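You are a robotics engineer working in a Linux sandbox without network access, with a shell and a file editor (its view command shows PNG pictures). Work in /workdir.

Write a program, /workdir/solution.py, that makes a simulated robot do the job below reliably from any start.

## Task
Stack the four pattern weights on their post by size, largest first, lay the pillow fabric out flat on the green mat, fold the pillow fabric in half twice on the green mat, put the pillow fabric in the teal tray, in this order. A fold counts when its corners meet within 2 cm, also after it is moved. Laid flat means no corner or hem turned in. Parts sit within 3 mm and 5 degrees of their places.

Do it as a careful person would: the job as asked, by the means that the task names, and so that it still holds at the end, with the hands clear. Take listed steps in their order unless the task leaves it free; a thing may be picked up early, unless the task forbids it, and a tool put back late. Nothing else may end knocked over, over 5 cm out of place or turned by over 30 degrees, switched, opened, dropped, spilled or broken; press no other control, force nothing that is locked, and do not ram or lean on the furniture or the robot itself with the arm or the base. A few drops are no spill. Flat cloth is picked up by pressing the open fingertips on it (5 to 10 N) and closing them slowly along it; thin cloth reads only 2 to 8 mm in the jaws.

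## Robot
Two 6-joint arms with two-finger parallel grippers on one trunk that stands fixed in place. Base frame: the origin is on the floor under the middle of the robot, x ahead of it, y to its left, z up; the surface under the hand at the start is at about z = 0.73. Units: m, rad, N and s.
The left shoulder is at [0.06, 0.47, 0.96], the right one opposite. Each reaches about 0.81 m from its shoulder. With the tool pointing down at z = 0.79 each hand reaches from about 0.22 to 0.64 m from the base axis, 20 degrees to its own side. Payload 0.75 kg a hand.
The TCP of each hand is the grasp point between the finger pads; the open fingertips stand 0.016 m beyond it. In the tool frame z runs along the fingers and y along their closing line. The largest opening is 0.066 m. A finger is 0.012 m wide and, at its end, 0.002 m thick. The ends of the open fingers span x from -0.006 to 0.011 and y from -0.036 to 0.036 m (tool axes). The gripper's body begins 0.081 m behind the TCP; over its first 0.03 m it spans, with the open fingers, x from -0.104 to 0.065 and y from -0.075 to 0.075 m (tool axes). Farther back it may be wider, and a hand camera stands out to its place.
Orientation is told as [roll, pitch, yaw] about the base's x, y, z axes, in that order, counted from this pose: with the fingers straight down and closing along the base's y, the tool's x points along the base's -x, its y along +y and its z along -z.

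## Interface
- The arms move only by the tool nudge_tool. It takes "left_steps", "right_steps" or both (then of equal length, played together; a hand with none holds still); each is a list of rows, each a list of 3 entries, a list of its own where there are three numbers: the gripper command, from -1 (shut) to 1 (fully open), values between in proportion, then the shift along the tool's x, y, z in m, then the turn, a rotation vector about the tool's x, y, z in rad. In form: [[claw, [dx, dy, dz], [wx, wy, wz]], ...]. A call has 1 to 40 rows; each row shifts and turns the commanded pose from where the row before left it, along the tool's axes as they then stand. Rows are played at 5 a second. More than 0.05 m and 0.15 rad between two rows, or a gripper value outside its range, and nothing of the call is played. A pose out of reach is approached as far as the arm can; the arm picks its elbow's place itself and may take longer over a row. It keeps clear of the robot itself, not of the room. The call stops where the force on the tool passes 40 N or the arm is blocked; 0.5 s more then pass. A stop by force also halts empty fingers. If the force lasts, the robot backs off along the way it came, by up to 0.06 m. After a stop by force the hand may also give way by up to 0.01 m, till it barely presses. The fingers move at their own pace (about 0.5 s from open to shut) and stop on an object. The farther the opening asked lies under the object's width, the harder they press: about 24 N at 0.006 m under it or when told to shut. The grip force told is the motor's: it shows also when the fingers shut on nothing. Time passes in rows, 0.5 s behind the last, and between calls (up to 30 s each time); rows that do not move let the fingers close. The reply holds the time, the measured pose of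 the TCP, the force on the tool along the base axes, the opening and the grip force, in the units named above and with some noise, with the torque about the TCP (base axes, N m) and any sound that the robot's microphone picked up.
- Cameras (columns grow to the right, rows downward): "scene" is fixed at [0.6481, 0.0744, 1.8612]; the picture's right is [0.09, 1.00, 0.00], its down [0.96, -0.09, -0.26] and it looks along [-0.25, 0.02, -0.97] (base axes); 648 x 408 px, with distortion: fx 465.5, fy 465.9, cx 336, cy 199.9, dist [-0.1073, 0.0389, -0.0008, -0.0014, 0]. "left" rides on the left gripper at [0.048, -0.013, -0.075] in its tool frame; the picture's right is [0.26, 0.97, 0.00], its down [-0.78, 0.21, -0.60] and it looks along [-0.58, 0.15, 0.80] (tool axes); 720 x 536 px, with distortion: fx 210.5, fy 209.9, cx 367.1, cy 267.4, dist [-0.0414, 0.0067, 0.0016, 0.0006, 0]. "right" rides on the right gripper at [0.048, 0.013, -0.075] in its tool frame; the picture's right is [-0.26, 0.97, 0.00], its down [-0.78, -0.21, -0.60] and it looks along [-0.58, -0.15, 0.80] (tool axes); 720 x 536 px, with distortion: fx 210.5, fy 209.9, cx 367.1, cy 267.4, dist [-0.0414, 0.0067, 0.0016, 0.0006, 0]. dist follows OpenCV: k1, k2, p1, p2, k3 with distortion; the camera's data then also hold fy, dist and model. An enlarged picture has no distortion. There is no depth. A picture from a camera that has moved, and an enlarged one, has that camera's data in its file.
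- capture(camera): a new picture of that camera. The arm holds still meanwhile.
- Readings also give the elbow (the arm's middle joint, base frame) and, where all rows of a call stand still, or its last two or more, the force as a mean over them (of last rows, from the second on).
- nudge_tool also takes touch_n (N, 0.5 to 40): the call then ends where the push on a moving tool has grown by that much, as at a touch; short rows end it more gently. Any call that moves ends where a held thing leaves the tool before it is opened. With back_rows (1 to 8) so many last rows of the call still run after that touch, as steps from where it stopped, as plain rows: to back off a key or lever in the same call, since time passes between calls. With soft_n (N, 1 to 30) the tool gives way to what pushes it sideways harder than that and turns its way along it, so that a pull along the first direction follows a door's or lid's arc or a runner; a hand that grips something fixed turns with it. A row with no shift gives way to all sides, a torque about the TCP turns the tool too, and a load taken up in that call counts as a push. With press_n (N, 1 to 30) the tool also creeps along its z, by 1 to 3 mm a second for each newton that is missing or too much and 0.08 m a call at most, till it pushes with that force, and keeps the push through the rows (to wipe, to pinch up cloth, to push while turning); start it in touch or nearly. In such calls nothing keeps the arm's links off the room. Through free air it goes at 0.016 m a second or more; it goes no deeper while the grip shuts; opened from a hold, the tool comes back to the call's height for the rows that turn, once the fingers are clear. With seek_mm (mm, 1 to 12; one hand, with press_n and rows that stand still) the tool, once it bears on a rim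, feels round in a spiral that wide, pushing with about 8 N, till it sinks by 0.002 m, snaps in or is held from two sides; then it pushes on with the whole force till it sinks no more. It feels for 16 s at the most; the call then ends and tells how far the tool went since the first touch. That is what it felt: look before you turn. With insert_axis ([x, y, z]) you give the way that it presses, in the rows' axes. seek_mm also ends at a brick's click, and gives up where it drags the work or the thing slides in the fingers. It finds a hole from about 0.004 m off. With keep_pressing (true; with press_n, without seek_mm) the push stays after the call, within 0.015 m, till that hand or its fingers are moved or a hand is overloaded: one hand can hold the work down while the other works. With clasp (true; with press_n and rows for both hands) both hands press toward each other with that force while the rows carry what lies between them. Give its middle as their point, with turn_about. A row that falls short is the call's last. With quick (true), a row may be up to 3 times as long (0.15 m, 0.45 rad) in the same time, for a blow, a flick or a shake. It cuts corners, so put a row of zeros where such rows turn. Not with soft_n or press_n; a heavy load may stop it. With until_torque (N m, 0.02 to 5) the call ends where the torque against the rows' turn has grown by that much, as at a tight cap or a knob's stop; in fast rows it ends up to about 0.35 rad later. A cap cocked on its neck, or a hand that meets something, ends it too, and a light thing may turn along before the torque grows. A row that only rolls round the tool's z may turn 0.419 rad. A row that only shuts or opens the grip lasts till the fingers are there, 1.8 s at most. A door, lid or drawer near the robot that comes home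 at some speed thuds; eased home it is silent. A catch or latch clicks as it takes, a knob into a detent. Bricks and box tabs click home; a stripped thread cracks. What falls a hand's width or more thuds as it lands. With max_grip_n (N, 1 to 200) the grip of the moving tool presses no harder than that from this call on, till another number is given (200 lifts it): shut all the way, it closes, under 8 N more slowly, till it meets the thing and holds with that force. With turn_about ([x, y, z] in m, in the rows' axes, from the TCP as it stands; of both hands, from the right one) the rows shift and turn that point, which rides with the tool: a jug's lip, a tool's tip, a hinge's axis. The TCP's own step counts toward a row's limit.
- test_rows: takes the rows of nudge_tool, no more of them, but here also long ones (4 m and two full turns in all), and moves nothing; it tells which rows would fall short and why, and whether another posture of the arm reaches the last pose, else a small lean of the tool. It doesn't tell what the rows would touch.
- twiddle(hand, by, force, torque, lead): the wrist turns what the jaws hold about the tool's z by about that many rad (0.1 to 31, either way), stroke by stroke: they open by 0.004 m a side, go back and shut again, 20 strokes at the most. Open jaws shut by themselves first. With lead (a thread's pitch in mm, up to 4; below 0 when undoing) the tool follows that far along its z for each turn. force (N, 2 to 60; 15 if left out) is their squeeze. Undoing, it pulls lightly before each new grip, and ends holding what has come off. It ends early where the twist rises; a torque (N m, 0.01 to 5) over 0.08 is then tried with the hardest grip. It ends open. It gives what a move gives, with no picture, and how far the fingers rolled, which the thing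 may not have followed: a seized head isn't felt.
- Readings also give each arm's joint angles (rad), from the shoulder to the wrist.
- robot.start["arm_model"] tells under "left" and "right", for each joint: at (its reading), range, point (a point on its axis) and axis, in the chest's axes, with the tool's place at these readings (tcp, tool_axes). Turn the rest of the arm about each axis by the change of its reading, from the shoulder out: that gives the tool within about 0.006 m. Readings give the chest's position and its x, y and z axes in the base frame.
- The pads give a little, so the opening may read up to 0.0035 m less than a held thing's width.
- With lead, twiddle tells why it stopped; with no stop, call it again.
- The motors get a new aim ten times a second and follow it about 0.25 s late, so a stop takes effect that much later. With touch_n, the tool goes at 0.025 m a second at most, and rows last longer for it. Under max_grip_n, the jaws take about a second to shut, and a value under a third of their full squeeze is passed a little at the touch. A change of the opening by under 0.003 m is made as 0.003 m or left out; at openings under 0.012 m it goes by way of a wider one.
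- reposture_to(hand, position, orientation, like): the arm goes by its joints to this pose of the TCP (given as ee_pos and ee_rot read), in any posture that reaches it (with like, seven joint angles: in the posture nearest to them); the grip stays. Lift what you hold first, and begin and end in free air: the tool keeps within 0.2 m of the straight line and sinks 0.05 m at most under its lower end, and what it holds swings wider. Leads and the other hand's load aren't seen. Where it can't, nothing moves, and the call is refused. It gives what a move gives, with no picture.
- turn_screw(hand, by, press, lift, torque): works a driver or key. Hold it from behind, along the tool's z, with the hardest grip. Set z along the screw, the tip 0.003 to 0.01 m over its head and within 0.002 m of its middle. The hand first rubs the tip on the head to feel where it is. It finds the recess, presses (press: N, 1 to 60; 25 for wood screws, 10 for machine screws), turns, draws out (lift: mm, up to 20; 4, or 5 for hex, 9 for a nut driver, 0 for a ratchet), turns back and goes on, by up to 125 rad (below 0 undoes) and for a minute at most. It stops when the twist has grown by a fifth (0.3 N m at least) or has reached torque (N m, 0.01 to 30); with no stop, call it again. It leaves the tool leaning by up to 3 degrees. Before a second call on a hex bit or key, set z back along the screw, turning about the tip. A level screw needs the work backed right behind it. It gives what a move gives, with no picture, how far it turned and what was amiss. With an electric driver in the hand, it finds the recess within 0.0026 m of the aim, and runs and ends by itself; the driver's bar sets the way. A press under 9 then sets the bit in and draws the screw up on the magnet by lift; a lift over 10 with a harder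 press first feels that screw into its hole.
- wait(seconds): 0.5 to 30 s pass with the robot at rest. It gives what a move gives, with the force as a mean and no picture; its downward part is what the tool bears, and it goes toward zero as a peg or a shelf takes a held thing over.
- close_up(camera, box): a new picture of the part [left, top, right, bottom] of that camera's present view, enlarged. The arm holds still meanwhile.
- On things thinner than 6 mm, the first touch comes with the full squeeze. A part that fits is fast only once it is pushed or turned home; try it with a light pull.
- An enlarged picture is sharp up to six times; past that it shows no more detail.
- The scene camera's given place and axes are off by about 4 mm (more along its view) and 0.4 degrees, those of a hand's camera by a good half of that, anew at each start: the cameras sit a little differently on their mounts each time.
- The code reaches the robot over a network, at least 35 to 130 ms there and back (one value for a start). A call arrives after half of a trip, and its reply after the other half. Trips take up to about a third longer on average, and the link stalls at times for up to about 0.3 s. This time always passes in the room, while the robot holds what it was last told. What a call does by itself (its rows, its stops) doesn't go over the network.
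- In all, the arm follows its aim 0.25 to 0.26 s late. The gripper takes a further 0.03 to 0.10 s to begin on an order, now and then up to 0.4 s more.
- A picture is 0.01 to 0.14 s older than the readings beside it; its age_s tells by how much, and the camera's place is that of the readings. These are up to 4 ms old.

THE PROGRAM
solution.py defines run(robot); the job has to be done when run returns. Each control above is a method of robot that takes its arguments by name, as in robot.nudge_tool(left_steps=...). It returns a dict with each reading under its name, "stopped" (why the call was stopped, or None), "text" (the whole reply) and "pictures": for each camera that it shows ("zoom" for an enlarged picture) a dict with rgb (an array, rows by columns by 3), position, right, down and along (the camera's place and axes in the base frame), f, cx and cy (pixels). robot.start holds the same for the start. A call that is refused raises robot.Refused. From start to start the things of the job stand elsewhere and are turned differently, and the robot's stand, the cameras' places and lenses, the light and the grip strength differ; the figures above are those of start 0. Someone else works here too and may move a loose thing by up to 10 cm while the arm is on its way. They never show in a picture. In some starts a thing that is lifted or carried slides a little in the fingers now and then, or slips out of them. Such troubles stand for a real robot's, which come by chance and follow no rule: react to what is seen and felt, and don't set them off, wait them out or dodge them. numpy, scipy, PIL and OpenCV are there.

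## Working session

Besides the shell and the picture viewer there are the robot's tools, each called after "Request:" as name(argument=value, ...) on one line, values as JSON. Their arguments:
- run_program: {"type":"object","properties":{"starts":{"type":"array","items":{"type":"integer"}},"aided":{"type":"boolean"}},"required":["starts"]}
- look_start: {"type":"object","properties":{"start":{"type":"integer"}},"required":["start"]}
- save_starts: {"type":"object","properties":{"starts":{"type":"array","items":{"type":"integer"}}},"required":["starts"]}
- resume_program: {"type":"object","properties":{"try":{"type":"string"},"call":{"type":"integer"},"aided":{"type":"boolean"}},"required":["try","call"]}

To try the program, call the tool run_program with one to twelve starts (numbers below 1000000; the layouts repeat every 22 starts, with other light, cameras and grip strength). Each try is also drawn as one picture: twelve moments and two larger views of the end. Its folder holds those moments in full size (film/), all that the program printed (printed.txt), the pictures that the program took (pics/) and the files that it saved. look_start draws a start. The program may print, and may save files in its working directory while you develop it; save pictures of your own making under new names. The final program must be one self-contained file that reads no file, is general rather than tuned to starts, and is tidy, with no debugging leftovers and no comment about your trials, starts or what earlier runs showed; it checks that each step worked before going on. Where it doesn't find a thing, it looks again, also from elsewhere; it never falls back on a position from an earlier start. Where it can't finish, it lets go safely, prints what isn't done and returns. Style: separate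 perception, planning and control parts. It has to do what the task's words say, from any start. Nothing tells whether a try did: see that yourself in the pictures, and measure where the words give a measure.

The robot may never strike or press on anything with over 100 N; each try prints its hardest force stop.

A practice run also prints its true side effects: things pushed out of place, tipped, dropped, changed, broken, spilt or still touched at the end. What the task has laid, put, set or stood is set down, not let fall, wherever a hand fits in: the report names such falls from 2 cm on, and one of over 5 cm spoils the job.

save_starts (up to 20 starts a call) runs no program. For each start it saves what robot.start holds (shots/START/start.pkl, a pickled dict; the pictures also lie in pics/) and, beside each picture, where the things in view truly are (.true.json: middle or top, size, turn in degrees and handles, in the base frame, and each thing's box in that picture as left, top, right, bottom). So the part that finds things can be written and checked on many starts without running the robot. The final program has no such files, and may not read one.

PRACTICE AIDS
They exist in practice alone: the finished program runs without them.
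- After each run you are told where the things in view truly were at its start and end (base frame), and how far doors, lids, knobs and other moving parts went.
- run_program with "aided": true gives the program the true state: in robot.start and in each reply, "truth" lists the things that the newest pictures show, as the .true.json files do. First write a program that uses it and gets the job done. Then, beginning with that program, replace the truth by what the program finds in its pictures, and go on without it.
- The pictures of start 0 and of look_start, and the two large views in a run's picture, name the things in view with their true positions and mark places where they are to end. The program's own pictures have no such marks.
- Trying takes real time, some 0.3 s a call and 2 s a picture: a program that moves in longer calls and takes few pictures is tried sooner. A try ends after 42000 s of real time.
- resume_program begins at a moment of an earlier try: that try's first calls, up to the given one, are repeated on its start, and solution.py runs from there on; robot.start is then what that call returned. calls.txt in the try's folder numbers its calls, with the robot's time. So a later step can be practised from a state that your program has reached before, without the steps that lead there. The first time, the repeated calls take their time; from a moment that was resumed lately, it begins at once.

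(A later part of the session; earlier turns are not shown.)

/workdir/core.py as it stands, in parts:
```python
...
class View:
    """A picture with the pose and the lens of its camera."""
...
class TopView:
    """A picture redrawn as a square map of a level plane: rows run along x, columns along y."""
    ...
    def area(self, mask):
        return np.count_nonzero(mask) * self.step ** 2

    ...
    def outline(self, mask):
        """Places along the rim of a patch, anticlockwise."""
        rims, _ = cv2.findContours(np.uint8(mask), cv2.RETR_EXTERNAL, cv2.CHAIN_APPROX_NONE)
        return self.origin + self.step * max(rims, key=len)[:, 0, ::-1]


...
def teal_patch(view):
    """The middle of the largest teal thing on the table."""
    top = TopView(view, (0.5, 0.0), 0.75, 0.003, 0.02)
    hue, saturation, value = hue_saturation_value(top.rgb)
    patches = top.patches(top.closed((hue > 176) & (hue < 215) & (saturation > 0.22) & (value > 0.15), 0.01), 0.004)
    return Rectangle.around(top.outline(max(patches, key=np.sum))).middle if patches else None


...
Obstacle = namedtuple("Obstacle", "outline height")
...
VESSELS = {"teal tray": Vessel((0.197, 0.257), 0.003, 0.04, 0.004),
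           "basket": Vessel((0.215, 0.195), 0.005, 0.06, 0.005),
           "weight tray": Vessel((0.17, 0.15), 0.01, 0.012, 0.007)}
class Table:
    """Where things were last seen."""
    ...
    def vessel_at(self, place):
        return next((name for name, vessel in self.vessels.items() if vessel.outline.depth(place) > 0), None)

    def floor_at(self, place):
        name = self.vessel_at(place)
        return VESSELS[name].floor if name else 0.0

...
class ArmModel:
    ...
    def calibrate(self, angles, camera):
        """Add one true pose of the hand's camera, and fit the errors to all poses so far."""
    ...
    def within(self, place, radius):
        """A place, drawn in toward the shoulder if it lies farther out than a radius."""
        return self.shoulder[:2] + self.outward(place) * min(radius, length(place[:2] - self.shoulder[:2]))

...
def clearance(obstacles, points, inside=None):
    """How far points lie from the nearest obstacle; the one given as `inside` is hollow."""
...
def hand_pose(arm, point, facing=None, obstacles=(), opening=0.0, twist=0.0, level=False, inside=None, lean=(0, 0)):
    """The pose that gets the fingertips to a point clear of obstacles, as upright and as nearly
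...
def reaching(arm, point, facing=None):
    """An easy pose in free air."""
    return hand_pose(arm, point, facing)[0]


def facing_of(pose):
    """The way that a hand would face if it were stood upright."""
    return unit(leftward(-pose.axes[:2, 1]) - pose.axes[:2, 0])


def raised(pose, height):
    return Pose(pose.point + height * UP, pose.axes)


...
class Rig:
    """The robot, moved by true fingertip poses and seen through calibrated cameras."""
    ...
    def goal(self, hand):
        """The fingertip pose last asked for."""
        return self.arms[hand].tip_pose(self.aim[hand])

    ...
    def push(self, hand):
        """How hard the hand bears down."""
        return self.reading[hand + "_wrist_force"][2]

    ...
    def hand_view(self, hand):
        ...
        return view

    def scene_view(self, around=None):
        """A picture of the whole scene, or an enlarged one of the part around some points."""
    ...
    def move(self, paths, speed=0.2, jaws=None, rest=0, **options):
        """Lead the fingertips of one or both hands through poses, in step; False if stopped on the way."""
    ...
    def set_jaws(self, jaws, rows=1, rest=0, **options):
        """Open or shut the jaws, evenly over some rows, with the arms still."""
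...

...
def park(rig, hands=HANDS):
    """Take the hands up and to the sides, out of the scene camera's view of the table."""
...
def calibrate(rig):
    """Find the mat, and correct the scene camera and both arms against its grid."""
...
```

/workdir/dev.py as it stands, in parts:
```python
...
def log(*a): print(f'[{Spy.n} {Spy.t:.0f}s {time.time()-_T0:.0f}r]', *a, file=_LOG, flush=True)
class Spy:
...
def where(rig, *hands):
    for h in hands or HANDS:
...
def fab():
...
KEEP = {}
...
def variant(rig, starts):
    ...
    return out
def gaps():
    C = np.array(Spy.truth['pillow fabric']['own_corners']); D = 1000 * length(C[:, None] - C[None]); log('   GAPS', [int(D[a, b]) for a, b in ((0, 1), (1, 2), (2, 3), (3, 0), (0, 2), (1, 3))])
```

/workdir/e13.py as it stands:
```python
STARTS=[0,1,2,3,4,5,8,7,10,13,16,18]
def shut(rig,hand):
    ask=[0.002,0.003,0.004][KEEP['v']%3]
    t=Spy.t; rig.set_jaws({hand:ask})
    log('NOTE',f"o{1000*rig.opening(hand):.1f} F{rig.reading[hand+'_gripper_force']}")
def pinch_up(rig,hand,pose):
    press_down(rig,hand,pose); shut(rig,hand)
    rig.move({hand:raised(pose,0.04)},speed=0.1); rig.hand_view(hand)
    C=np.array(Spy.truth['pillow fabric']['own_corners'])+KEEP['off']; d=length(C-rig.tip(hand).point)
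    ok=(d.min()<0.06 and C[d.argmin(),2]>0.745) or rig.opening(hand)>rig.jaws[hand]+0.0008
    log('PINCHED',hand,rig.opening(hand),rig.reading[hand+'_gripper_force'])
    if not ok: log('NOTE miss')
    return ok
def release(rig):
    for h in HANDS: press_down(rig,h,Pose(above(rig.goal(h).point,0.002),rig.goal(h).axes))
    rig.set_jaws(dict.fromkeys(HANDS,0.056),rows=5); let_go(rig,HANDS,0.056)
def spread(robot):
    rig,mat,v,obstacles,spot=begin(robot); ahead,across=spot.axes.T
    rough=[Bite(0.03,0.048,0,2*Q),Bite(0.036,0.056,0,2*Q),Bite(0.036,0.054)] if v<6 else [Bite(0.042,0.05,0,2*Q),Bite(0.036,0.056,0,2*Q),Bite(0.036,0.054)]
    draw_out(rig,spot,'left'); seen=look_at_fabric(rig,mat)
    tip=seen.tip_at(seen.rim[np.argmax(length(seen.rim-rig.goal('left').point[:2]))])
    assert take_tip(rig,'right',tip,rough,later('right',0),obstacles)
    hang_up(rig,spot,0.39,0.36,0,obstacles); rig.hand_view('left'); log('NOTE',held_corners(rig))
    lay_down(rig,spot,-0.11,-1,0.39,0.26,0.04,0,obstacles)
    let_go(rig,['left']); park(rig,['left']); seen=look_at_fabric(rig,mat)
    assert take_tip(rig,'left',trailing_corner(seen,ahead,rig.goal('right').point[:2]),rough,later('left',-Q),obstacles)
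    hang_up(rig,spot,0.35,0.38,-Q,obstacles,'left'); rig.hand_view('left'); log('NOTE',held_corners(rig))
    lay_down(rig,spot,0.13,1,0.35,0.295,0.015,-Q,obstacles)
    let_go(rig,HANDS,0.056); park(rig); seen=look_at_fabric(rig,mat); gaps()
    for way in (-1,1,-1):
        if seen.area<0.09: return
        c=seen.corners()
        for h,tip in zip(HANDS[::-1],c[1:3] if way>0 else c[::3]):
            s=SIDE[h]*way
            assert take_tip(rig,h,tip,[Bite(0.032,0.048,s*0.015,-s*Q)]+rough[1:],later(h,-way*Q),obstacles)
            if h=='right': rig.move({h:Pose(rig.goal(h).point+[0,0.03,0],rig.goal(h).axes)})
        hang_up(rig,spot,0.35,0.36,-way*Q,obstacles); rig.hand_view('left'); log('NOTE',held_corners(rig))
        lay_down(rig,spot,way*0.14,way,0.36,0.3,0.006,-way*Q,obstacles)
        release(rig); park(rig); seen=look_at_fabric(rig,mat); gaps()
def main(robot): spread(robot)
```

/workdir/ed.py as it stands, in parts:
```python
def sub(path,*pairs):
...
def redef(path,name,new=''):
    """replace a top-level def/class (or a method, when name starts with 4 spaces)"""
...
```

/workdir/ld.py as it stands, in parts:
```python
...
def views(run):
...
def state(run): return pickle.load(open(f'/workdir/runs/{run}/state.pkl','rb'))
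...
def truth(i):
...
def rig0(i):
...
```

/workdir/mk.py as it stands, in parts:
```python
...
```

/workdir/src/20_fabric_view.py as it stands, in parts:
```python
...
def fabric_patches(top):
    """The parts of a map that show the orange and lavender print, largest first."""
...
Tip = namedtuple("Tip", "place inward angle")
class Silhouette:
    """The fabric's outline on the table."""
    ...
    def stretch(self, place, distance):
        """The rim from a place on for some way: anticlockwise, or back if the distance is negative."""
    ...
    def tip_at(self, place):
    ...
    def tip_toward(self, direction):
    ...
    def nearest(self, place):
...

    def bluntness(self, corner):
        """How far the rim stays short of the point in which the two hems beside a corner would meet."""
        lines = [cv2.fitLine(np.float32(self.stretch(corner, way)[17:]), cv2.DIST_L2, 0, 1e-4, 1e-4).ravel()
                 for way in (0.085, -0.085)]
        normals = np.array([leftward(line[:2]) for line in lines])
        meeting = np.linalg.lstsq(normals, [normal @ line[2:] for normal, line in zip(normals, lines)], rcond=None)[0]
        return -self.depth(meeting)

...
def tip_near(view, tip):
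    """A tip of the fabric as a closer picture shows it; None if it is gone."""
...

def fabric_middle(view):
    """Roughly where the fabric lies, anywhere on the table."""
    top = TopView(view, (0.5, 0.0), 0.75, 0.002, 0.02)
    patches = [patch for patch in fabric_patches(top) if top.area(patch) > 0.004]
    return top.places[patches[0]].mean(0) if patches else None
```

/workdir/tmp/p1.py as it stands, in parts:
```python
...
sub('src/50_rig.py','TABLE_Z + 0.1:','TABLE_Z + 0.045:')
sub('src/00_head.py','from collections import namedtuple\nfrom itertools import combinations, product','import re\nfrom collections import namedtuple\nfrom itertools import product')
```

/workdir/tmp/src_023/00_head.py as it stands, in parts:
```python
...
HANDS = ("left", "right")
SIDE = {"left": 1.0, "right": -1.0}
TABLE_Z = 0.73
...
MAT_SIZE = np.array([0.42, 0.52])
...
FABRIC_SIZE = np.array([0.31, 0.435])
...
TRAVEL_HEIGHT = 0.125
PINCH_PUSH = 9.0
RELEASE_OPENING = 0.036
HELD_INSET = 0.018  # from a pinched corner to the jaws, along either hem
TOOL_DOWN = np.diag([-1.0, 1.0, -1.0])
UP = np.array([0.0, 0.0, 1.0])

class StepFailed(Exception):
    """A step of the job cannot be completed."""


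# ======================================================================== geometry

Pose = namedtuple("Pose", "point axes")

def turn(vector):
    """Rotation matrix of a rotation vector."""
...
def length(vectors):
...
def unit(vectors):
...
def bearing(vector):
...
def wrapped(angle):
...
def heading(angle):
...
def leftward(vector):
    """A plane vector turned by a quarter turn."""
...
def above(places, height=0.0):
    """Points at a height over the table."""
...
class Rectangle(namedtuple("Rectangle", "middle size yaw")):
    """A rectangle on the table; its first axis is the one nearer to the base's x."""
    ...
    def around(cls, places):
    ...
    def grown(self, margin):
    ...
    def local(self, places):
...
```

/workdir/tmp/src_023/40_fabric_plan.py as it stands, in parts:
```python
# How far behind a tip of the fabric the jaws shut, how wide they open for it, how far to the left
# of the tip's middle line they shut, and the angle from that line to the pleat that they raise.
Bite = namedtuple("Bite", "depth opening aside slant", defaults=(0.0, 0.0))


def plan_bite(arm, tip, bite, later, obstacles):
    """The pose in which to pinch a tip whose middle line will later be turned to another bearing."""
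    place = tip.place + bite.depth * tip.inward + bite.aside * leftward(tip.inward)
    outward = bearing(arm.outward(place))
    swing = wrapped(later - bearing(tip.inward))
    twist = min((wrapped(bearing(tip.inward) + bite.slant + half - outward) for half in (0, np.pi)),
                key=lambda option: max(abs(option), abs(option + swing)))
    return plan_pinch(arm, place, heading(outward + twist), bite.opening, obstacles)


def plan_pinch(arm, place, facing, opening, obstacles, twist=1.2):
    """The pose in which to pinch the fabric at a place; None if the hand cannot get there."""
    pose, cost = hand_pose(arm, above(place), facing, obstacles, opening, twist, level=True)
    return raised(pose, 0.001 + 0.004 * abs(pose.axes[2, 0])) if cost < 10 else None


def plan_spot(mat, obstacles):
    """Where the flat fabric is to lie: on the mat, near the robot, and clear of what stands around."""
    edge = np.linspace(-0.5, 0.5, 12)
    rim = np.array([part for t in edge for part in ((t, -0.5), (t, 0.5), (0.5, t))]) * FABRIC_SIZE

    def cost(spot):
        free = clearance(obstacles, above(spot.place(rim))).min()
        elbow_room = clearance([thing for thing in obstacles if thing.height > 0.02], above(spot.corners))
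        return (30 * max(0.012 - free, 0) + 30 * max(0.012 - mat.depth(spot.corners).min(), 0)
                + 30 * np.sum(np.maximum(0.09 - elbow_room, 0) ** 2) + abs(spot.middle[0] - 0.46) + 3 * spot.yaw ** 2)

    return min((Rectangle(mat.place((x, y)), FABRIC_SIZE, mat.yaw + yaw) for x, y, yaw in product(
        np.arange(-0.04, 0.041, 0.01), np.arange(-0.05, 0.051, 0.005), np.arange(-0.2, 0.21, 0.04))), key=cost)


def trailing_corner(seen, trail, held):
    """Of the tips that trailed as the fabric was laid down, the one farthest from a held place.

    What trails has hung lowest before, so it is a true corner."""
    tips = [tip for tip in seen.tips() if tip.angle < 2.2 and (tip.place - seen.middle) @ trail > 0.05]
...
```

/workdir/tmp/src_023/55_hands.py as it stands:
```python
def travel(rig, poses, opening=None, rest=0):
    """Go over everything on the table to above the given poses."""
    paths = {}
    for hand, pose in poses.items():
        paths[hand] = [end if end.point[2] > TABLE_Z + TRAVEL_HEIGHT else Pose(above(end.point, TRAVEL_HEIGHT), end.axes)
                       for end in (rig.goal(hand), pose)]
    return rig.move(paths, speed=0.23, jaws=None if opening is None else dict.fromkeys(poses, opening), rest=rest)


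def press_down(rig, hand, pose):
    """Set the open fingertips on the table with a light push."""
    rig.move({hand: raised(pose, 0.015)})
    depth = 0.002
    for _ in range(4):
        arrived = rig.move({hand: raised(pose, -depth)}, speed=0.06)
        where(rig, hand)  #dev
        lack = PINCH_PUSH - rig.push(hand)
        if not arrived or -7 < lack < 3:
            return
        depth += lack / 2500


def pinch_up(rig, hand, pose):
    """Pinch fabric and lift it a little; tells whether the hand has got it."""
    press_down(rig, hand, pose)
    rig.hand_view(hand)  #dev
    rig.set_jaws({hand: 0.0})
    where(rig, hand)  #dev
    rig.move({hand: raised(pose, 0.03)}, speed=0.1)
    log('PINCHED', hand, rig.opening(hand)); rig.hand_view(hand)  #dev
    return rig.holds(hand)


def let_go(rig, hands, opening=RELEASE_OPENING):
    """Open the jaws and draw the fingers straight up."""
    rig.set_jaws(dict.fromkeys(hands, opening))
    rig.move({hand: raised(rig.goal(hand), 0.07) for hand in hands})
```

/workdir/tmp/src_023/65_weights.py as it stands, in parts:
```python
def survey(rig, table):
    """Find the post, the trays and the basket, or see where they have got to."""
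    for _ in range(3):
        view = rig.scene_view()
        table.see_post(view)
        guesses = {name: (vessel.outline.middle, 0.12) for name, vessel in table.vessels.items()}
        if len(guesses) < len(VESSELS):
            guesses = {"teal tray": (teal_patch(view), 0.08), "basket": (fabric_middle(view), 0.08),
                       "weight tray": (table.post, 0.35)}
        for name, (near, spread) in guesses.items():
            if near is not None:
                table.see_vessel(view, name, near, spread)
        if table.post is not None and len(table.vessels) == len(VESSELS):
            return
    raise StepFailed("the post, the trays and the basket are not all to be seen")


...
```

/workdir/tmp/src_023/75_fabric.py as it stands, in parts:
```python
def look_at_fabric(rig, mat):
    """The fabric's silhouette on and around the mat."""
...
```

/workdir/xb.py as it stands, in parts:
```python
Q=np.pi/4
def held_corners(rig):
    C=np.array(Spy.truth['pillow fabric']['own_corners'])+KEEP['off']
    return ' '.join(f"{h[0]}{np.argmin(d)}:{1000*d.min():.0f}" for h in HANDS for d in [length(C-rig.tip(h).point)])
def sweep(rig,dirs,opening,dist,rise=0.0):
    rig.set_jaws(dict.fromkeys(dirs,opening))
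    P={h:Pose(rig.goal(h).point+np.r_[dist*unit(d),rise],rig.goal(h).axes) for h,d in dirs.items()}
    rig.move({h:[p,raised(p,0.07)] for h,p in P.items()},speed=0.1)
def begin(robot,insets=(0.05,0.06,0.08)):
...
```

```bash
cd /workdir; python3 - <<'E'
from ed import *
redef('src/20_fabric_view.py','    bluntness','''
    def is_sharp(self, corner):
        """A corner that is turned in or under shows as a blunt one."""
        ahead, behind = (unit(self.stretch(corner.place, way)[-1] - corner.place) for way in (0.016, -0.016))
        return np.arccos(ahead @ behind) < 2.02
''')
redef('src/20_fabric_view.py','    dent','''
    def sides(self):
        """The lengths from corner to corner: right, far, left, near."""
        places = np.array([corner.place for corner in self.corners()])
        return length(np.roll(places, -1, axis=0) - places)

    def deepest_dent(self):
        """How far the rim falls back behind the straight lines from corner to corner."""
        places = np.array([corner.place for corner in self.corners()])
        return max(-self.depth(place) for place in np.linspace(places, np.roll(places, 1, axis=0), 30).reshape(-1, 2))

    def is_flat(self):
        return (self.area > 0.972 * FABRIC_SIZE.prod() and all(map(self.is_sharp, self.corners()))
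                and np.all(self.sides() > np.tile(FABRIC_SIZE, 2) - 0.02) and self.deepest_dent() < 0.013)
''')
redef('src/20_fabric_view.py','fabric_middle','''
def fabric_extent(view):
    """A rectangle around the fabric, wherever it is on the table; None if it is not to be seen."""
    top = TopView(view, (0.5, 0.0), 0.75, 0.002, 0.02)
    patches = [patch for patch in fabric_patches(top) if top.area(patch) > 0.004]
    return Rectangle.around(top.outline(patches[0])) if patches else None
''')
sub('src/65_weights.py','''            guesses = {"teal tray": (teal_patch(view), 0.08), "basket": (fabric_middle(view), 0.08),''',
'''            fabric = fabric_extent(view)
            guesses = {"teal tray": (teal_patch(view), 0.08), "basket": (fabric and fabric.middle, 0.08),''')
sub('src/00_head.py','''RELEASE_OPENING = 0.036
HELD_INSET = 0.018  # from a pinched corner to the jaws, along either hem
''','''FABRIC_GRIP = 0.002  # the opening that holds the fabric without creasing it for good
SCOOP_RUN_UP = 0.008  # how far outside a hem the outer finger is set down
SCOOP_TILT = 0.05
''','''class StepFailed(Exception):
    """A step of the job cannot be completed."""
''','''class StepFailed(Exception):
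    """A step of the job cannot be completed."""


class Mishap(Exception):
    """The fabric has not gone as meant, and has to be taken up afresh."""
''')
open('src/40_fabric_plan.py','w').write('''# How far behind a tip of the fabric the jaws shut, how wide they open for it, how far to the left
# of the tip's middle line they shut, and the angle from that line to the pleat that they raise.
Bite = namedtuple("Bite", "depth opening aside slant", defaults=(0.0, 0.0))
HEAP_BITE = Bite(0.05, 0.044)
TIP_BITE = Bite(0.036, 0.052, 0.0, np.pi / 2)


def plan_pinch(arm, table, place, facing, opening, twist):
    """The pose that sets both fingertips on the fabric about a place, and what it costs."""
    pose, cost = hand_pose(arm, above(place, table.floor_at(place)), facing, table.obstacles, opening, twist,
                           level=True, inside=table.vessels.get(table.vessel_at(place)))
    return raised(pose, 0.001 + 0.004 * abs(pose.axes[2, 0])), cost


def plan_bite(arm, table, tip, bite, swing):
    """The pose in which to pinch a tip that will then be turned by some angle, and what it costs."""
    place = tip.place + bite.depth * tip.inward + bite.aside * leftward(tip.inward)
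    outward = bearing(arm.outward(place))
    twist = min((wrapped(bearing(tip.inward) + bite.slant + half - outward) for half in (0, np.pi)),
                key=lambda option: max(abs(option), abs(option + swing)))
    return plan_pinch(arm, table, place, heading(outward + twist), bite.opening, twist=1.5)


def plan_scoop(arm, table, hem, inward, bite):
    """The pose with one fingertip on the mat before a hem and one on the fabric, and what it costs."""
    opening = bite + SCOOP_RUN_UP
    facing = leftward(inward) * np.copysign(1, leftward(inward) @ arm.outward(hem))
    pose, cost = plan_pinch(arm, table, hem + (bite - opening / 2) * inward, facing, opening, twist=0.0)
    axes = turn(-SCOOP_TILT * np.r_[leftward(inward), 0]) @ pose.axes
    return Pose(pose.point + SCOOP_TILT * opening / 2 * UP, axes), cost


def plan_heap_grip(arms, table, seen, tried):
    """The hand and the tip by which to lift a heap of fabric, keeping away from places tried in vain."""
    tips = [Tip(tip.place, unit(seen.middle - tip.place) if table.vessel_at(seen.middle) else tip.inward, tip.angle)
            for tip in seen.corners() + seen.tips()]

    def cost(option):
        hand, tip = option
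        return (plan_bite(arms[hand], table, tip, HEAP_BITE, 0.0)[1] + 0.3 * tip.angle
                + 2 * length(tip.place - table.mat.middle) + sum(length(tip.place - place) < 0.03 for place in tried))

    return min(product(HANDS, tips), key=cost)


def plan_spot(table):
    """Where the flat fabric is to lie: on the mat, near the robot, and clear of what stands around."""
    mat, obstacles = table.mat, table.obstacles
    edge = np.linspace(-0.5, 0.5, 12)
    rim = np.array([part for t in edge for part in ((t, -0.5), (t, 0.5), (0.5, t))]) * FABRIC_SIZE

    def cost(spot):
        free = clearance(obstacles, above(spot.place(rim))).min()
        elbow_room = clearance([thing for thing in obstacles if thing.height > 0.02], above(spot.corners))
        return (30 * max(0.015 - free, 0) + 30 * max(0.015 - mat.depth(spot.corners).min(), 0)
                + 30 * np.sum(np.maximum(0.09 - elbow_room, 0) ** 2) + abs(spot.middle[0] - 0.46) + 3 * spot.yaw ** 2
                + 0.5 * abs(mat.local(spot.middle)[1]))

    return min((Rectangle(mat.place((x, y)), FABRIC_SIZE, mat.yaw + yaw) for x, y, yaw in product(
        np.arange(-0.04, 0.041, 0.01), np.arange(-0.05, 0.051, 0.005), np.arange(-0.2, 0.21, 0.04))), key=cost)


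def trailing_corner(seen, trail, held):
    """Of the tips that trailed as the fabric was laid down, the one farthest from a held place.

    What trails has hung lowest before, so it is a true corner."""
    tips = [tip for tip in seen.tips() if tip.angle < 2.2 and (tip.place - seen.middle) @ trail > 0.05]
    return max(tips or [seen.tip_toward(trail)], key=lambda tip: length(tip.place - held) + tip.place @ trail)


def held_across(spot, ahead, span, height):
    """Both hands' points when they hold an edge across a spot, some way ahead of its middle."""
    return {hand: above(spot.place((ahead, SIDE[hand] * span / 2)), height) for hand in HANDS}


def landing(drop, height):
    """For fabric that hangs down by a drop: how far short of its place and how high the held edge
    goes on the way down, so that the rest trails out behind it."""
    return [(drop + 0.05, drop + 0.04), (drop + 0.05, drop + 0.015), (0.78 * drop, 0.78 * drop),
            (0.03, 0.02 + height), (0.0, height)]


def plan_carry(arms, table, facings, stations):
    """Each holding hand's poses through stations, which tell the fingertips' points by hand.

    Two hands that hold the fabric up lean away from each other, so that they keep clear of it."""
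    paths = {hand: [] for hand in stations[0]}
    for station in stations:
        middle = np.mean(list(station.values()), axis=0)
        for hand, point in station.items():
            lean = unit((middle - point)[:2]) * max(point[2] - TABLE_Z, 1.2 - 7 * length((middle - point)[:2]))
            outward = bearing(arms[hand].outward(point))
            facing = heading(outward + np.clip(wrapped(bearing(facings[hand]) - outward), -2.4, 2.4))
            paths[hand].append(hand_pose(arms[hand], point, facing, table.obstacles, 0.03, 0.3, lean=lean,
                                         inside=table.vessels.get(table.vessel_at(point)))[0])
    return paths


''')
open('src/55_hands.py','w').write('''def travel(rig, poses, opening=None, rest=0):
    """Go over everything on the table to above the given poses."""
    paths = {}
    for hand, pose in poses.items():
        paths[hand] = [end if end.point[2] > TABLE_Z + TRAVEL_HEIGHT else Pose(above(end.point, TRAVEL_HEIGHT), end.axes)
                       for end in (rig.goal(hand), pose)]
    return rig.move(paths, speed=0.23, jaws=None if opening is None else dict.fromkeys(poses, opening), rest=rest)


def carry(rig, table, facings, stations, speed=0.2, rest=0):
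    """Lead the hands that hold the fabric through stations."""
    if not rig.move(plan_carry(rig.arms, table, facings, stations), speed, rest=rest):
        raise Mishap("a hand was stopped on its way")


def press_down(rig, hand, pose, push=PINCH_PUSH):
    """Set the fingertips down with a light push."""
    if length(rig.goal(hand).point - pose.point) > 0.02:
        rig.move({hand: raised(pose, 0.012)})
    pose = Pose(pose.point + np.clip(rig.goal(hand).point - rig.tip(hand).point, -0.006, 0.006), pose.axes)
    depth = push / 5000
    for _ in range(4):
        arrived = rig.move({hand: raised(pose, -depth)}, speed=0.06)
        where(rig, hand)  #dev
        lack = push - rig.push(hand)
        if not arrived or -0.7 * push < lack < 0.35 * push:
            return
        depth += lack / 3000


def pinch(rig, hand, pose):
    """Gather a pleat of the uppermost layer between the fingertips."""
    press_down(rig, hand, pose)
    rig.set_jaws({hand: FABRIC_GRIP})
    rig.move({hand: raised(pose, 0.035)}, speed=0.1)
    log('PINCHED', hand, rig.opening(hand)); rig.hand_view(hand)  #dev


def scoop(rig, table, hand, hem, inward, bite):
    """Take all layers at a hem: the inner finger stays on them while the outer one slides up along the mat.

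    Tells the pose of the grip."""
    pose, cost = plan_scoop(rig.arms[hand], table, hem, inward, bite)
    if cost > 20:
        raise Mishap("a hem is out of reach")
    opening = bite + SCOOP_RUN_UP
    travel(rig, {hand: pose}, opening)
    press_down(rig, hand, pose)
    shut = Pose(rig.goal(hand).point + np.r_[inward, -SCOOP_TILT] * opening / 2, pose.axes)
    rig.move({hand: shut}, speed=opening / 3.2, jaws={hand: FABRIC_GRIP})
    grip = Pose(rig.tip(hand).point, pose.axes)
    where(rig, hand); log('scoop cost', cost)  #dev
    rig.move({hand: raised(shut, 0.025)})
    log('PINCHED', hand, rig.opening(hand)); rig.hand_view(hand)  #dev
    return grip


def let_go(rig, hands, opening):
    """Open the jaws and draw the fingers straight up."""
    rig.set_jaws(dict.fromkeys(hands, opening))
    rig.move({hand: raised(rig.goal(hand), 0.07) for hand in hands})


def unpinch(rig, hands, opening=0.056):
    """Set pinched pleats down and spread them out again with the opening fingers."""
    for hand in hands:
        press_down(rig, hand, Pose(above(rig.goal(hand).point, 0.002), rig.goal(hand).axes))
    rig.set_jaws(dict.fromkeys(hands, opening), rows=5)
    rig.move({hand: raised(rig.goal(hand), 0.07) for hand in hands})


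def brush_off(rig, hands, stroke, opening=0.03):
    """Let go of a scooped hem and brush its pleat out flat."""
    rig.set_jaws(dict.fromkeys(hands, opening))
    ends = {hand: Pose(rig.goal(hand).point + np.r_[stroke, 0], rig.goal(hand).axes) for hand in hands}
    rig.move({hand: [end, raised(end, 0.07)] for hand, end in ends.items()}, speed=0.1)


def slide(rig, table, place, shift):
    """Shift the uppermost layer at a place under a light fingertip."""
    floor, inside = table.floor_at(place), table.vessels.get(table.vessel_at(place))
    options = {hand: max((hand_pose(arm, above(end, floor), None, table.obstacles, 0.012, 1.5, level=True, inside=inside)
                          for end in (place, place + shift)), key=lambda option: option[1])
               for hand, arm in rig.arms.items()}
    hand = min(HANDS, key=lambda option: options[option][1])
    if options[hand][1] > 10:
        raise Mishap("a corner is out of reach")
    pose = Pose(above(place, floor + 0.004), options[hand][0].axes)
    travel(rig, {hand: pose}, 0.012)
    press_down(rig, hand, pose, push=5.0)
    end = rig.tip(hand).point[:2] + shift
    for _ in range(2):
        rig.move({hand: Pose(rig.goal(hand).point + np.r_[end - rig.tip(hand).point[:2], 0], pose.axes)}, speed=0.03)
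        where(rig, hand)  #dev
    rig.move({hand: raised(Pose(rig.tip(hand).point, pose.axes), 0.04)}, speed=0.1)


''')
open('src/75_fabric.py','w').write('''def look_at_fabric(rig, table):
    """The fabric's silhouette, from an enlarged picture of wherever it lies."""
    for _ in range(3):
        extent = fabric_extent(rig.scene_view())
        if extent is not None:
            top = TopView(rig.scene_view(above(extent.grown(0.05).corners)), extent.middle,
                          length(extent.size) / 2 + 0.05, 0.001, table.floor_at(extent.middle) + 0.003)
            for patch in fabric_patches(top):
                fab(); log('   seen', round(top.area(patch), 4), Silhouette(top, patch).box)  #dev
                return Silhouette(top, patch)
    raise Mishap("the fabric is not to be seen")


def take_tip(rig, table, hand, tip, bite, later):
    """Pinch a tip of the fabric after a close look at it.

    Tells the way that the hand has to face for the tip's middle line to run in a later direction."""
    arm, swing = rig.arms[hand], wrapped(bearing(later) - bearing(tip.inward))
    pose, cost = plan_bite(arm, table, tip, bite, swing)
    if cost > 10:
        raise Mishap("a tip of the fabric is out of reach")
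    travel(rig, {hand: pose}, bite.opening)
    if not table.vessel_at(tip.place):
        closer, cost = plan_bite(arm, table, tip_near(rig.hand_view(hand), tip) or tip, bite, swing)
        pose = closer if cost < 10 else pose
    pinch(rig, hand, pose)
    return heading(bearing(facing_of(pose)) + swing)


def span_of(rig):
    return float(length(rig.goal("left").point - rig.goal("right").point))


def draw_out(rig, spot, hand):
    """Hang the fabric from one hand, then trail it across the mat from the other hand's side."""
    arm, start = rig.arms[hand], rig.goal(hand)
    first = arm.within(np.array([spot.middle[0] - 0.04, -0.15 * SIDE[hand]]), 0.7)
    aside = np.array([0.0, SIDE[hand]])
    rig.move({hand: [reaching(arm, above(start.point, 0.15), facing_of(start)),
                     reaching(arm, above(arm.within(start.point, 0.58), 0.56)),
                     reaching(arm, above(first, 0.55))]}, speed=0.24, rest=2)
    rig.move({hand: [reaching(arm, above(first + way * aside, height))
                     for way, height in ((0.0, 0.51), (0.12, 0.43), (0.38, 0.11))]})


def set_down(rig, table, spot, hands):
    """Lower what the hands hold onto the mat, let go and get out of the way."""
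    places = {hand: spot.place(np.clip(spot.local(rig.goal(hand).point), -spot.size / 2.3, spot.size / 2.3))
              for hand in hands}
    rig.move(plan_carry(rig.arms, table, {hand: facing_of(rig.goal(hand)) for hand in hands},
                        [{hand: np.r_[places[hand], max(rig.goal(hand).point[2], TABLE_Z + 0.015)] for hand in hands},
                         {hand: above(places[hand], 0.015) for hand in hands}]))
    let_go(rig, hands, 0.05)
    park(rig, hands)


def take_diagonal(rig, table, spot, hand, tip):
    """From a heap, get two opposite corners into the hands: what hangs lowest is a corner.

    Tells how each hand faces, and which one took hold last."""
    across = spot.axes[:, 1]
    facings = {hand: take_tip(rig, table, hand, tip, HEAP_BITE, tip.inward)}
    for _ in range(3):
        draw_out(rig, spot, hand)
        facings[hand], held = facing_of(rig.goal(hand)), rig.goal(hand).point[:2]
        other, = set(HANDS) - {hand}
        seen = look_at_fabric(rig, table)
        if table.vessel_at(seen.middle) or seen.depth(held) < -0.15:
            raise Mishap("the fabric has slipped from the fingers")
        tip = seen.tip_at(seen.rim[np.argmax(length(seen.rim - held))])
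        facings[other] = take_tip(rig, table, other, tip, TIP_BITE, SIDE[hand] * across)
        log('NOTE', f'chord {span_of(rig):.2f}')  #dev
        if span_of(rig) > 0.34:
            return facings, other
        set_down(rig, table, spot, [hand])
        hand = other
    raise Mishap("the fabric does not hang out to its length")


def unfurl(rig, table, spot, hand, tip):
    """Open a heap out: hung by a diagonal it shows a third corner, and hung by a long hem it opens."""
    ahead, across = spot.axes.T
    facings, keeper = take_diagonal(rig, table, spot, hand, tip)
    mover, = set(HANDS) - {keeper}
    span = min(span_of(rig) + 0.02, 0.39)
    carry(rig, table, facings, [held_across(spot, 0.0, span - 0.03, 0.16), held_across(spot, 0.0, span, 0.36)])
    log('NOTE', held_corners(rig))  #dev
    carry(rig, table, facings, [held_across(spot, short - 0.11, span, height) for short, height in landing(0.26, 0.035)])
    let_go(rig, [mover], 0.04)
    park(rig, [mover])
    corner = trailing_corner(look_at_fabric(rig, table), ahead, rig.goal(keeper).point[:2])
    facings[mover] = take_tip(rig, table, mover, corner, TIP_BITE, -ahead - SIDE[mover] * across)
    facings[keeper] = heading(bearing(facings[keeper]) - SIDE[keeper] * np.pi / 4)
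    chord = span_of(rig)
    log('NOTE', f'chord {chord:.2f}')  #dev
    span = 0.35 if chord > 0.28 else 0.24
    # The new corner rises first, so that a flap lying across the held hem falls off it.
    rising = held_across(spot, 0.0, 0.17, 0.1)
    rising[mover] += np.sqrt(max(min(chord, 0.36) ** 2 - 0.17 ** 2, 0.0)) * UP
    carry(rig, table, facings, [rising, held_across(spot, 0.0, span, 0.38)])
    log('NOTE', held_corners(rig))  #dev
    carry(rig, table, facings, [held_across(spot, 0.13 - short, span, height) for short, height in landing(0.295, 0.015)])
    let_go(rig, HANDS, 0.056)


def scoop_near_hem(rig, table, seen, inset=0.04, bite=0.028):
    """Take the near hem by both its ends; tells the poses of the grips."""
    right, _, _, left = (corner.place for corner in seen.corners())
    along = unit(left - right)
    grips = {}
    for hand, corner in (("right", right), ("left", left)):
        grips[hand] = scoop(rig, table, hand, seen.nearest(corner - SIDE[hand] * inset * along), -leftward(along), bite)
    return grips


def lay_afresh(rig, table, spot, seen):
    """Hang the opened fabric up by its near hem and lay it down again.

    If that hem is not in order, the fabric is turned over, so that the hem will hang free the next time."""
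    ahead, across = spot.axes.T
    corners = dict(zip(("right", "left"), seen.corners()[::3]))
    way = -1 if all(map(seen.is_sharp, corners.values())) and seen.sides()[3] > FABRIC_SIZE[1] - 0.03 else 1
    log('NOTE', 'relay', way, SCOOPED)  #dev
    if SCOOPED:
        grips = scoop_near_hem(rig, table, seen)
        facings = {hand: heading(bearing(facing_of(grip)) + spot.yaw - bearing(-leftward(grips['left'].point - grips['right'].point))) for hand, grip in grips.items()}
        span = span_of(rig) - 0.004
        drop, end, low = 0.285, 0.127, 0.012
    else:
        facings = {}
        for hand, corner in corners.items():
            bite = Bite(0.032, 0.048, -SIDE[hand] * 0.015, SIDE[hand] * np.pi / 4)
            facings[hand] = take_tip(rig, table, hand, corner, bite, ahead - SIDE[hand] * across)
            if hand == 'right':
                rig.move({hand: Pose(rig.goal(hand).point + [0, 0.03, 0], rig.goal(hand).axes)})
        span = min(span_of(rig) + 0.03, 0.355)
        drop, end, low = 0.3, 0.14, 0.006
    carry(rig, table, facings, [{hand: above(rig.goal(hand).point, 0.12) for hand in HANDS}, held_across(spot, 0.0, span - 0.005, 0.36)])
    log('NOTE', held_corners(rig), round(span, 3))  #dev
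    carry(rig, table, facings, [held_across(spot, way * (end - short), span, height) for short, height in landing(drop, low)])
    where(rig)  #dev
    if SCOOPED:
        brush_off(rig, HANDS, way * 0.03 * ahead)
    else:
        unpinch(rig, HANDS)


def spread_out(rig, table, tried):
    """Get the fabric to lie flat on the mat, from whatever state it is in; tells its silhouette."""
    for _ in range(8):
        park(rig)
        seen = look_at_fabric(rig, table)
        gaps(); log('NOTE', ''.join('S' if seen.is_sharp(c) else 'b' for c in seen.corners()), round(1000 * seen.deepest_dent()), round(1000 * table.mat.depth(seen.rim).min()))  #dev
        if seen.is_flat() and table.mat.depth(seen.rim).min() > -0.003:
            return seen
        if seen.area > 0.09 and seen.sides()[3] > 0.33:
            lay_afresh(rig, table, plan_spot(table), seen)
        else:
            survey(rig, table)
            hand, tip = plan_heap_grip(rig.arms, table, seen, tried)
            tried.append(tip.place)
            unfurl(rig, table, plan_spot(table), hand, tip)
    raise Mishap("the fabric does not lie flat")


''')
s=open('dev.py').read()
s+='''
def held_corners(rig):
    if not Spy.truth: return ''
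    C=np.array(Spy.truth['pillow fabric']['own_corners'])+KEEP['off']
    return ' '.join(f"{h[0]}{np.argmin(d)}:{1000*d.min():.0f}" for h in HANDS for d in [length(C-rig.tip(h).point)])
def TC(): return np.array(Spy.truth['pillow fabric']['own_corners'])[:,:2]+KEEP['off'][:2]
'''
s=s.replace("def gaps():\n","def gaps():\n    if not Spy.truth: return\n")
open('dev.py','w').write(s)
E
./mk.py; grep -c truth runs/023_start0/calls.txt; python3 - <<'E'
from ld import *
for i in range(22):
    T=truth(i); mat=Rectangle(np.array(T['green mat']['top'][:2]),MAT_SIZE,0.); tb=Table(mat); tb.post=np.array(T['weight post']['centre'][:2])
    for n,k in (('teal tray','teal tray'),('remnant basket','basket'),('pattern weight tray','weight tray')):
        t=T.get(n)
        if t: tb.vessels[k]=Obstacle(Rectangle.around(Rectangle(np.array(t['centre'][:2]),np.array(t['size'][:2]),np.radians(t['yaw'])).corners),VESSELS[k].height)
    t0=time.time(); s=plan_spot(tb); v=View(start(i)['pictures']['scene'])
    print(i,s.middle,round(s.yaw,2),'gapL',[round(1000*float(clearance(tb.obstacles,above(s.place((x,y*0.2175)))))) for y in (1,-1) for x in (-0.155,-0.04,0.155)],list(tb.vessels) if len(tb.vessels)<3 else '',round(time.time()-t0,1),v.pose.point)
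E
```

```text
0
0 [0.455 0.07 ] 0.04 gapL [74, 63, 121, 62, 26, 68] ['teal tray', 'weight tray'] 0.5 [0.6481 0.0744 1.8612]
1 [ 0.505 -0.045] 0.04 gapL [29, 34, 167, 34, 47, 61] ['teal tray', 'weight tray'] 0.5 [0.661  0.2857 1.7997]
2 [ 0.505 -0.05 ] 0.0 gapL [16, 34, 150, 65, 81, 94] ['teal tray', 'weight tray'] 0.5 [ 0.6175 -0.2274  1.8434]
3 [0.455 0.05 ] 0.0 gapL [17, 15, 97, 40, 53, 70]  0.6 [ 0.5416 -0.2777  1.8042]
4 [ 0.465 -0.04 ] 0.08 gapL [59, 54, 128, 49, 33, 65] ['teal tray', 'weight tray'] 0.5 [ 0.6525 -0.0852  1.8594]
5 [0.465 0.045] 0.0 gapL [497, 497, 497, 109, 93, 62] ['weight tray'] 0.4 [ 0.435  -0.067   1.8951]
6 [ 0.475 -0.03 ] 0.04 gapL [74, 58, 173, 72, 58, 52] ['teal tray', 'weight tray'] 0.5 [ 0.6269 -0.1162  1.887 ]
7 [ 0.455 -0.05 ] 0.0 gapL [75, 67, 52, 62, 70, 56]  0.6 [ 0.3185 -0.2058  2.2338]
8 [ 0.465 -0.025] 0.0 gapL [514, 514, 514, 78, 78, 79] ['weight tray'] 0.4 [0.3482 0.3085 1.8482]
9 [ 0.465 -0.025] 0.0 gapL [448, 486, 549, 37, 75, 126] ['weight tray'] 0.4 [ 0.6028 -0.2381  1.8671]
10 [0.515 0.01 ] 0.08 gapL [35, 30, 140, 67, 48, 61] ['teal tray', 'weight tray'] 0.5 [ 0.2707 -0.2134  1.845 ]
11 [ 0.485 -0.035] 0.08 gapL [27, 37, 114, 69, 45, 64] ['teal tray', 'weight tray'] 0.5 [ 0.5727 -0.1255  1.872 ]
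12 [0.495 0.025] 0.04 gapL [66, 66, 129, 67, 61, 52] ['teal tray', 'weight tray'] 0.5 [0.5268 0.068  1.9067]
13 [ 0.455 -0.05 ] 0.0 gapL [72, 70, 156, 66, 58, 74] ['teal tray', 'weight tray'] 0.5 [ 0.5647 -0.1237  1.8833]
14 [ 0.475 -0.035] 0.04 gapL [84, 79, 151, 62, 52, 58] ['teal tray', 'weight tray'] 0.5 [ 0.5006 -0.3666  1.8291]
15 [0.465 0.025] 0.0 gapL [507, 507, 507, 72, 72, 92] ['weight tray'] 0.4 [ 0.4513 -0.1302  1.8893]
16 [ 0.475 -0.03 ] 0.08 gapL [52, 42, 142, 65, 49, 60] ['teal tray', 'weight tray'] 0.5 [ 0.5718 -0.127   1.8744]
17 [ 0.455 -0.05 ] 0.0 gapL [82, 76, 156, 50, 58, 80] ['teal tray', 'weight tray'] 0.5 [ 0.646  -0.2072  1.8412]
18 [ 0.465 -0.025] 0.0 gapL [490, 496, 506, 55, 61, 93] ['weight tray'] 0.4 [ 0.4157 -0.4777  2.1531]
19 [ 0.465 -0.04 ] 0.08 gapL [59, 52, 141, 40, 55, 63] ['teal tray', 'weight tray'] 0.5 [ 0.6437 -0.2096  2.2044]
20 [ 0.455 -0.05 ] 0.0 gapL [56, 64, 73, 59, 65, 104]  0.6 [ 0.6027 -0.2428  2.2186]
21 [0.465 0.08 ] 0.0 gapL [498, 498, 498, 79, 85, 63] ['weight tray'] 0.4 [0.6209 0.4086 1.84  ]
```

```bash
cd /workdir; python3 - <<'E'
from ed import *
sub('src/20_fabric_view.py','def fabric_extent(view):','''def corner_near(view, near, outward):
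    """The outermost place of the fabric in a diagonal direction, near where a corner should be."""
    top = TopView(view, near, 0.1, 0.001, 0.003)
    patches = fabric_patches(top)
    if not patches:
        return None
    place = Silhouette(top, patches[0]).tip_toward(outward).place + 0.002 * unit(outward)
    return place if np.abs(place - near).max() < 0.085 else None


def fabric_extent(view):''')
open('src/80_fold.py','w').write('''def sight_corner(rig, hand, near, outward):
    """Find a corner of the part that lies on the mat, while a hand holds the rest up."""
    for look in (lambda: rig.hand_view(hand), rig.scene_view):
        place = corner_near(look(), near, outward)
        log('corner', near, place, None if place is None or not Spy.truth else (1000 * min(TC() - place, key=length)).round())  #dev
        if place is not None:
            return place
    raise Mishap("a corner is not where it should be")


def lay_over(rig, table, facings, ends, way, reach):
    """Bring a raised hem down on the layer below, and leave it there."""
    carry(rig, table, facings, [{hand: above(end - short * way, height) for hand, end in ends.items()}
                                for short, height in ((0.47 * reach, 0.62 * reach), (0.015, 0.034), (0.0, 0.015))], 0.12)
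    where(rig); cg(); [rig.hand_view(h) for h in ends]  #dev
    brush_off(rig, list(ends), 0.03 * way)


def fold_lengthwise(rig, table, seen):
    """Lay the near hem on the far one. The fabric is first drawn toward the robot, into easy reach."""
    bite = 0.028
    reach = FABRIC_SIZE[0] / 2 - bite
    ahead, across = seen.box.axes.T
    grips = scoop_near_hem(rig, table, seen, bite=bite)
    facings = {hand: facing_of(grip) for hand, grip in grips.items()}
    insets = {hand: (grips[hand].point[:2] - corner.place) @ across for hand, corner in zip(("right", "left"), seen.corners()[::3])}
    crease = {hand: grip.point[:2] - ahead * (table.mat.local(grip.point)[0] + MAT_SIZE[0] / 2 - 0.042)
              for hand, grip in grips.items()}
    carry(rig, table, facings, [{hand: above(crease[hand], reach + extra) for hand in HANDS} for extra in (0.055, 0.015)],
          0.15, rest=1)
    ends = {}
    for hand in HANDS:
        near = crease[hand] + FABRIC_SIZE[0] / 2 * ahead - insets[hand] * across
        ends[hand] = sight_corner(rig, hand, near, ahead + SIDE[hand] * across) + insets[hand] * across - bite * ahead
    KEEP['before'] = TC()  #dev
    lay_over(rig, table, facings, ends, ahead, reach)


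def fold_across(rig, table, seen, inset=0.05):
    """Lay one end of the folded strip on the other; tells the direction from the new crease to the open edge."""
    bite = 0.034
    reach = FABRIC_SIZE[1] / 2 - bite
    ahead, across = seen.box.axes.T
    corners = dict(zip(("right", "left"), seen.corners()[1:3]))
    hems = {hand: seen.nearest(corners[hand].place - inset * ahead) for hand in HANDS}
    hand = min(HANDS, key=lambda option: plan_scoop(rig.arms[option], table, hems[option], -SIDE[option] * across, bite)[1] + (option != PREFER))
    way = -SIDE[hand] * across
    grip = scoop(rig, table, hand, hems[hand], way, bite)
    facings, inset = {hand: facing_of(grip)}, (corners[hand].place - grip.point[:2]) @ ahead
    crease = grip.point[:2] - way * np.clip(0.173 - SIDE[hand] * grip.point[1], -0.1, 0.03)
    carry(rig, table, facings, [{hand: above(crease, reach + extra)} for extra in (0.055, 0.015)], 0.15, rest=1)
    near = crease + FABRIC_SIZE[1] / 2 * way + inset * ahead
    corner = sight_corner(rig, hand, near, way + ahead)
    other = sight_corner(rig, hand, near - FABRIC_SIZE[0] / 2 * ahead, way - ahead)
    KEEP['before'] = TC()  #dev
    swing = bearing(corner - other) - bearing(ahead)
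    way, facings = heading(bearing(way) + swing), {hand: heading(bearing(facings[hand]) + swing)}
    log('NOTE', hand, f'inset {inset:.3f} swing {swing:.2f}')  #dev
    lay_over(rig, table, facings, {hand: corner + inset * unit(other - corner) - bite * way}, way, reach)
    return way


def put_in_tray(rig, table, seen, open_side, inset=0.06):
    """Carry the packet by its open edge, so that no layer hangs loose, and lay it in the tray."""
    bite = 0.036
    ahead, across = seen.box.axes.T
    side = np.sign(open_side @ across)
    corner = seen.tip_toward(ahead + side * across).place
    grip = scoop(rig, table, "left", seen.nearest(corner - inset * ahead), -side * across, bite)
    tray = table.vessels["teal tray"].outline
    way = side * tray.axes[:, 1]
    end = tray.place(((grip.point[:2] - seen.middle) @ ahead, side * 0.08))
    drop = FABRIC_SIZE[1] / 2 - bite
    carry(rig, table, {"left": facing_of(grip)}, [{"left": above(grip.point[:2] - 0.06 * side * across, drop + 0.09)}], 0.15)
    cg(); rig.hand_view('left')  #dev
    facings = {"left": heading(bearing(facing_of(grip)) + tray.yaw - seen.box.yaw)}
    carry(rig, table, facings, [{"left": above(end - (drop + 0.005) * way, drop + 0.09)}], 0.15, rest=3)
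    carry(rig, table, facings, [{"left": above(end - short * way, height)} for short, height in (
        (drop + 0.005, drop + 0.015), (0.75 * drop, 0.82 * drop), (0.02, 0.042), (0.0, 0.02))], 0.1)
    cg(); rig.hand_view('left'); where(rig, 'left')  #dev
    brush_off(rig, ["left"], 0.015 * way)


''')
s=open('dev.py').read()
s+='''def cg(tag=''):
    if not Spy.truth: return
    C=np.array(Spy.truth['pillow fabric']['own_corners']); C=1000*(C-[0,0,.73]); D=length(C[:,None]-C[None])
    if D.max()>200: k=1+np.argmin(D[0,1:]); a,b=[i for i in (1,2,3) if i!=k]; out=[np.r_[(C[j]-C[i])[:2],C[j,2]].round().astype(int).tolist() for p in sorted([(0,k),(a,b)],key=lambda p:C[p[0],1]) for i,j in [sorted(p,key=lambda i:C[i,2])]]
    else: C=C[np.argsort(C[:,2])]; out=[int(D.max())]+(C-[*C[0,:2],0])[1:].round().astype(int).tolist()
    log('NOTE',tag+str(out).replace(' ',''))
'''
open('dev.py','w').write(s)
open('e19.py','w').write('''STARTS=[0,1,2,3,4,5,8,7,10,13,16,18]
def pour(rig,table,seen,inset):
    bite=0.034; drop=FABRIC_SIZE[1]-bite; reach=FABRIC_SIZE[1]/2-bite; h='left'
    ahead,across=seen.box.axes.T; c=seen.corners()[2].place
    grip=scoop(rig,table,h,seen.nearest(c-inset*ahead),-across,bite); F={h:facing_of(grip)}; inset=(c-grip.point[:2])@ahead
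    p=np.array([grip.point[0]-0.01,c[1]-0.01])
    carry(rig,table,F,[{h:above(p-0.05*across,0.25)},{h:above(p,drop+0.05)}],rest=3)
    carry(rig,table,F,[{h:above(p-s*across,z)} for s,z in ((0,drop+0.015),(0.09,drop-0.06),(0.25,reach+0.04),(0.25,reach+0.015))],0.15,rest=1)
    near=p-0.04*across+inset*ahead
    corner=sight_corner(rig,h,near,across+ahead); other=sight_corner(rig,h,near-0.155*ahead,across-ahead); KEEP['before']=TC(); cg('free')
    swing=bearing(corner-other)-bearing(ahead); way=heading(bearing(across)+swing); F={h:heading(bearing(F[h])+swing)}
    log('NOTE',f'inset {inset:.3f} swing {swing:.2f}')
    lay_over(rig,table,F,{h:corner+inset*unit(other-corner)-bite*way},way,reach); return way
def repair(rig,table,groups):
    for _ in range(2):
        done=True
        for top,low in groups:
            C=TC(); miss=C[low].mean(0)-C[top]; mid=np.array(Spy.truth['pillow fabric']['centre'][:2])
            if 0.009<length(miss)<0.045:
                slide(rig,table,C[top]+0.018*np.sign(mid-C[top]),miss); done=False; log('NOTE slid',(1000*miss).round().tolist())
        if done: return
        park(rig); look_at_fabric(rig,table); cg('rep'); log('NOTE moved',(1000*length(TC()-C)).round().tolist())
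def main(robot):
    global SCOOPED,FABRIC_GRIP,PREFER
    rig=Rig(robot); table=Table(calibrate(rig)); v=variant(rig,STARTS); SCOOPED=v%2; FABRIC_GRIP=[0.002,0.0016][v//6]; PREFER=HANDS[v%3==0]
    park(rig); survey(rig,table); tried=[]; n=v//2
    while Spy.t<560:
        try:
            seen=spread_out(rig,table,tried); log('NOTE FLAT'); C=TC(); o=np.argsort(C[:,0]); tops=sorted(o[:2],key=lambda k:C[k,1]); lows=sorted(o[2:],key=lambda k:C[k,1])
            fold_lengthwise(rig,table,seen); park(rig); seen=look_at_fabric(rig,table); cg('F1'); log('NOTE moved',(1000*length(TC()-KEEP['before'])[lows]).round().tolist())
            repair(rig,table,[(t,[l]) for t,l in zip(tops,lows)]); seen=look_at_fabric(rig,table)
            if length(TC()[tops]-TC()[lows]).max()>0.03: raise Mishap('fold 1')
            n+=1; log('NOTE',['flip','pour'][n%2])
            way=[fold_across,pour][n%2](rig,table,seen,[0.05,0.07][n//2%2]); park(rig); seen=look_at_fabric(rig,table); cg('F2')
            Z=np.argsort(np.array(Spy.truth['pillow fabric']['own_corners'])[:,2]); repair(rig,table,[(Z[3],Z[:3])]); seen=look_at_fabric(rig,table)
            put_in_tray(rig,table,seen,way); park(rig); look_at_fabric(rig,table); cg('TRAY')
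        except Mishap as e:
            log('NOTE MISHAP',e); held=[h for h in HANDS if rig.jaws[h]<0.005]
            if held: set_down(rig,table,plan_spot(table),held)
''')
E
./mk.py e19.py; python3 -m pyflakes solution.py 2>&1 | head; python3 - <<'E'
from ld import *
r='018_start8'; V=views(r); rig=rig0(8); tb=Table(Rectangle(*state(r)['keep']['mat']))
sv=[v for v in V if v.kind=='scene_view']; print([(v.n,v.distortion[0]) for v in sv[:6]])
class R: 
    def scene_view(s,a=None): return sv[2] if a is None else sv[3]
import core; core.fab=lambda:None
survey(R(),tb); S=look_at_fabric(R(),tb); print(S.area,S.box); t=time.time(); h,tip=plan_heap_grip(rig.arms,tb,S,[]); print(h,tip,time.time()-t,sv[2].truth['pillow fabric']['own_corners'],plan_bite(rig.arms[h],tb,tip,HEAP_BITE,0))
E
```

```text
python3.13: No module named pyflakes
[(4, np.float64(-0.1073)), (5, np.float64(0.0)), (37, np.float64(-0.1073)), (38, np.float64(0.0)), (47, np.float64(0.0)), (73, np.float64(0.0))]
0.036126 Rectangle(middle=array([0.6671, 0.3119]), size=array([0.2161, 0.1946]), yaw=np.float64(0.10486607085442441))
left Tip(place=array([0.7717, 0.2445]), inward=array([-0.8392,  0.5438]), angle=1.835445861030788) 0.4846231937408447 [[0.718, 0.412, 0.745], [0.546, 0.39, 0.739], [0.56, 0.217, 0.739], [0.761, 0.244, 0.747]] (Pose(point=array([0.7298, 0.2717, 0.7385]), axes=array([[-0.7026,  0.4573,  0.5453],
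       [ 0.3612,  0.8893, -0.2804],
       [-0.6131,  0.    , -0.79  ]])), np.float64(0.4455999999999986))
```

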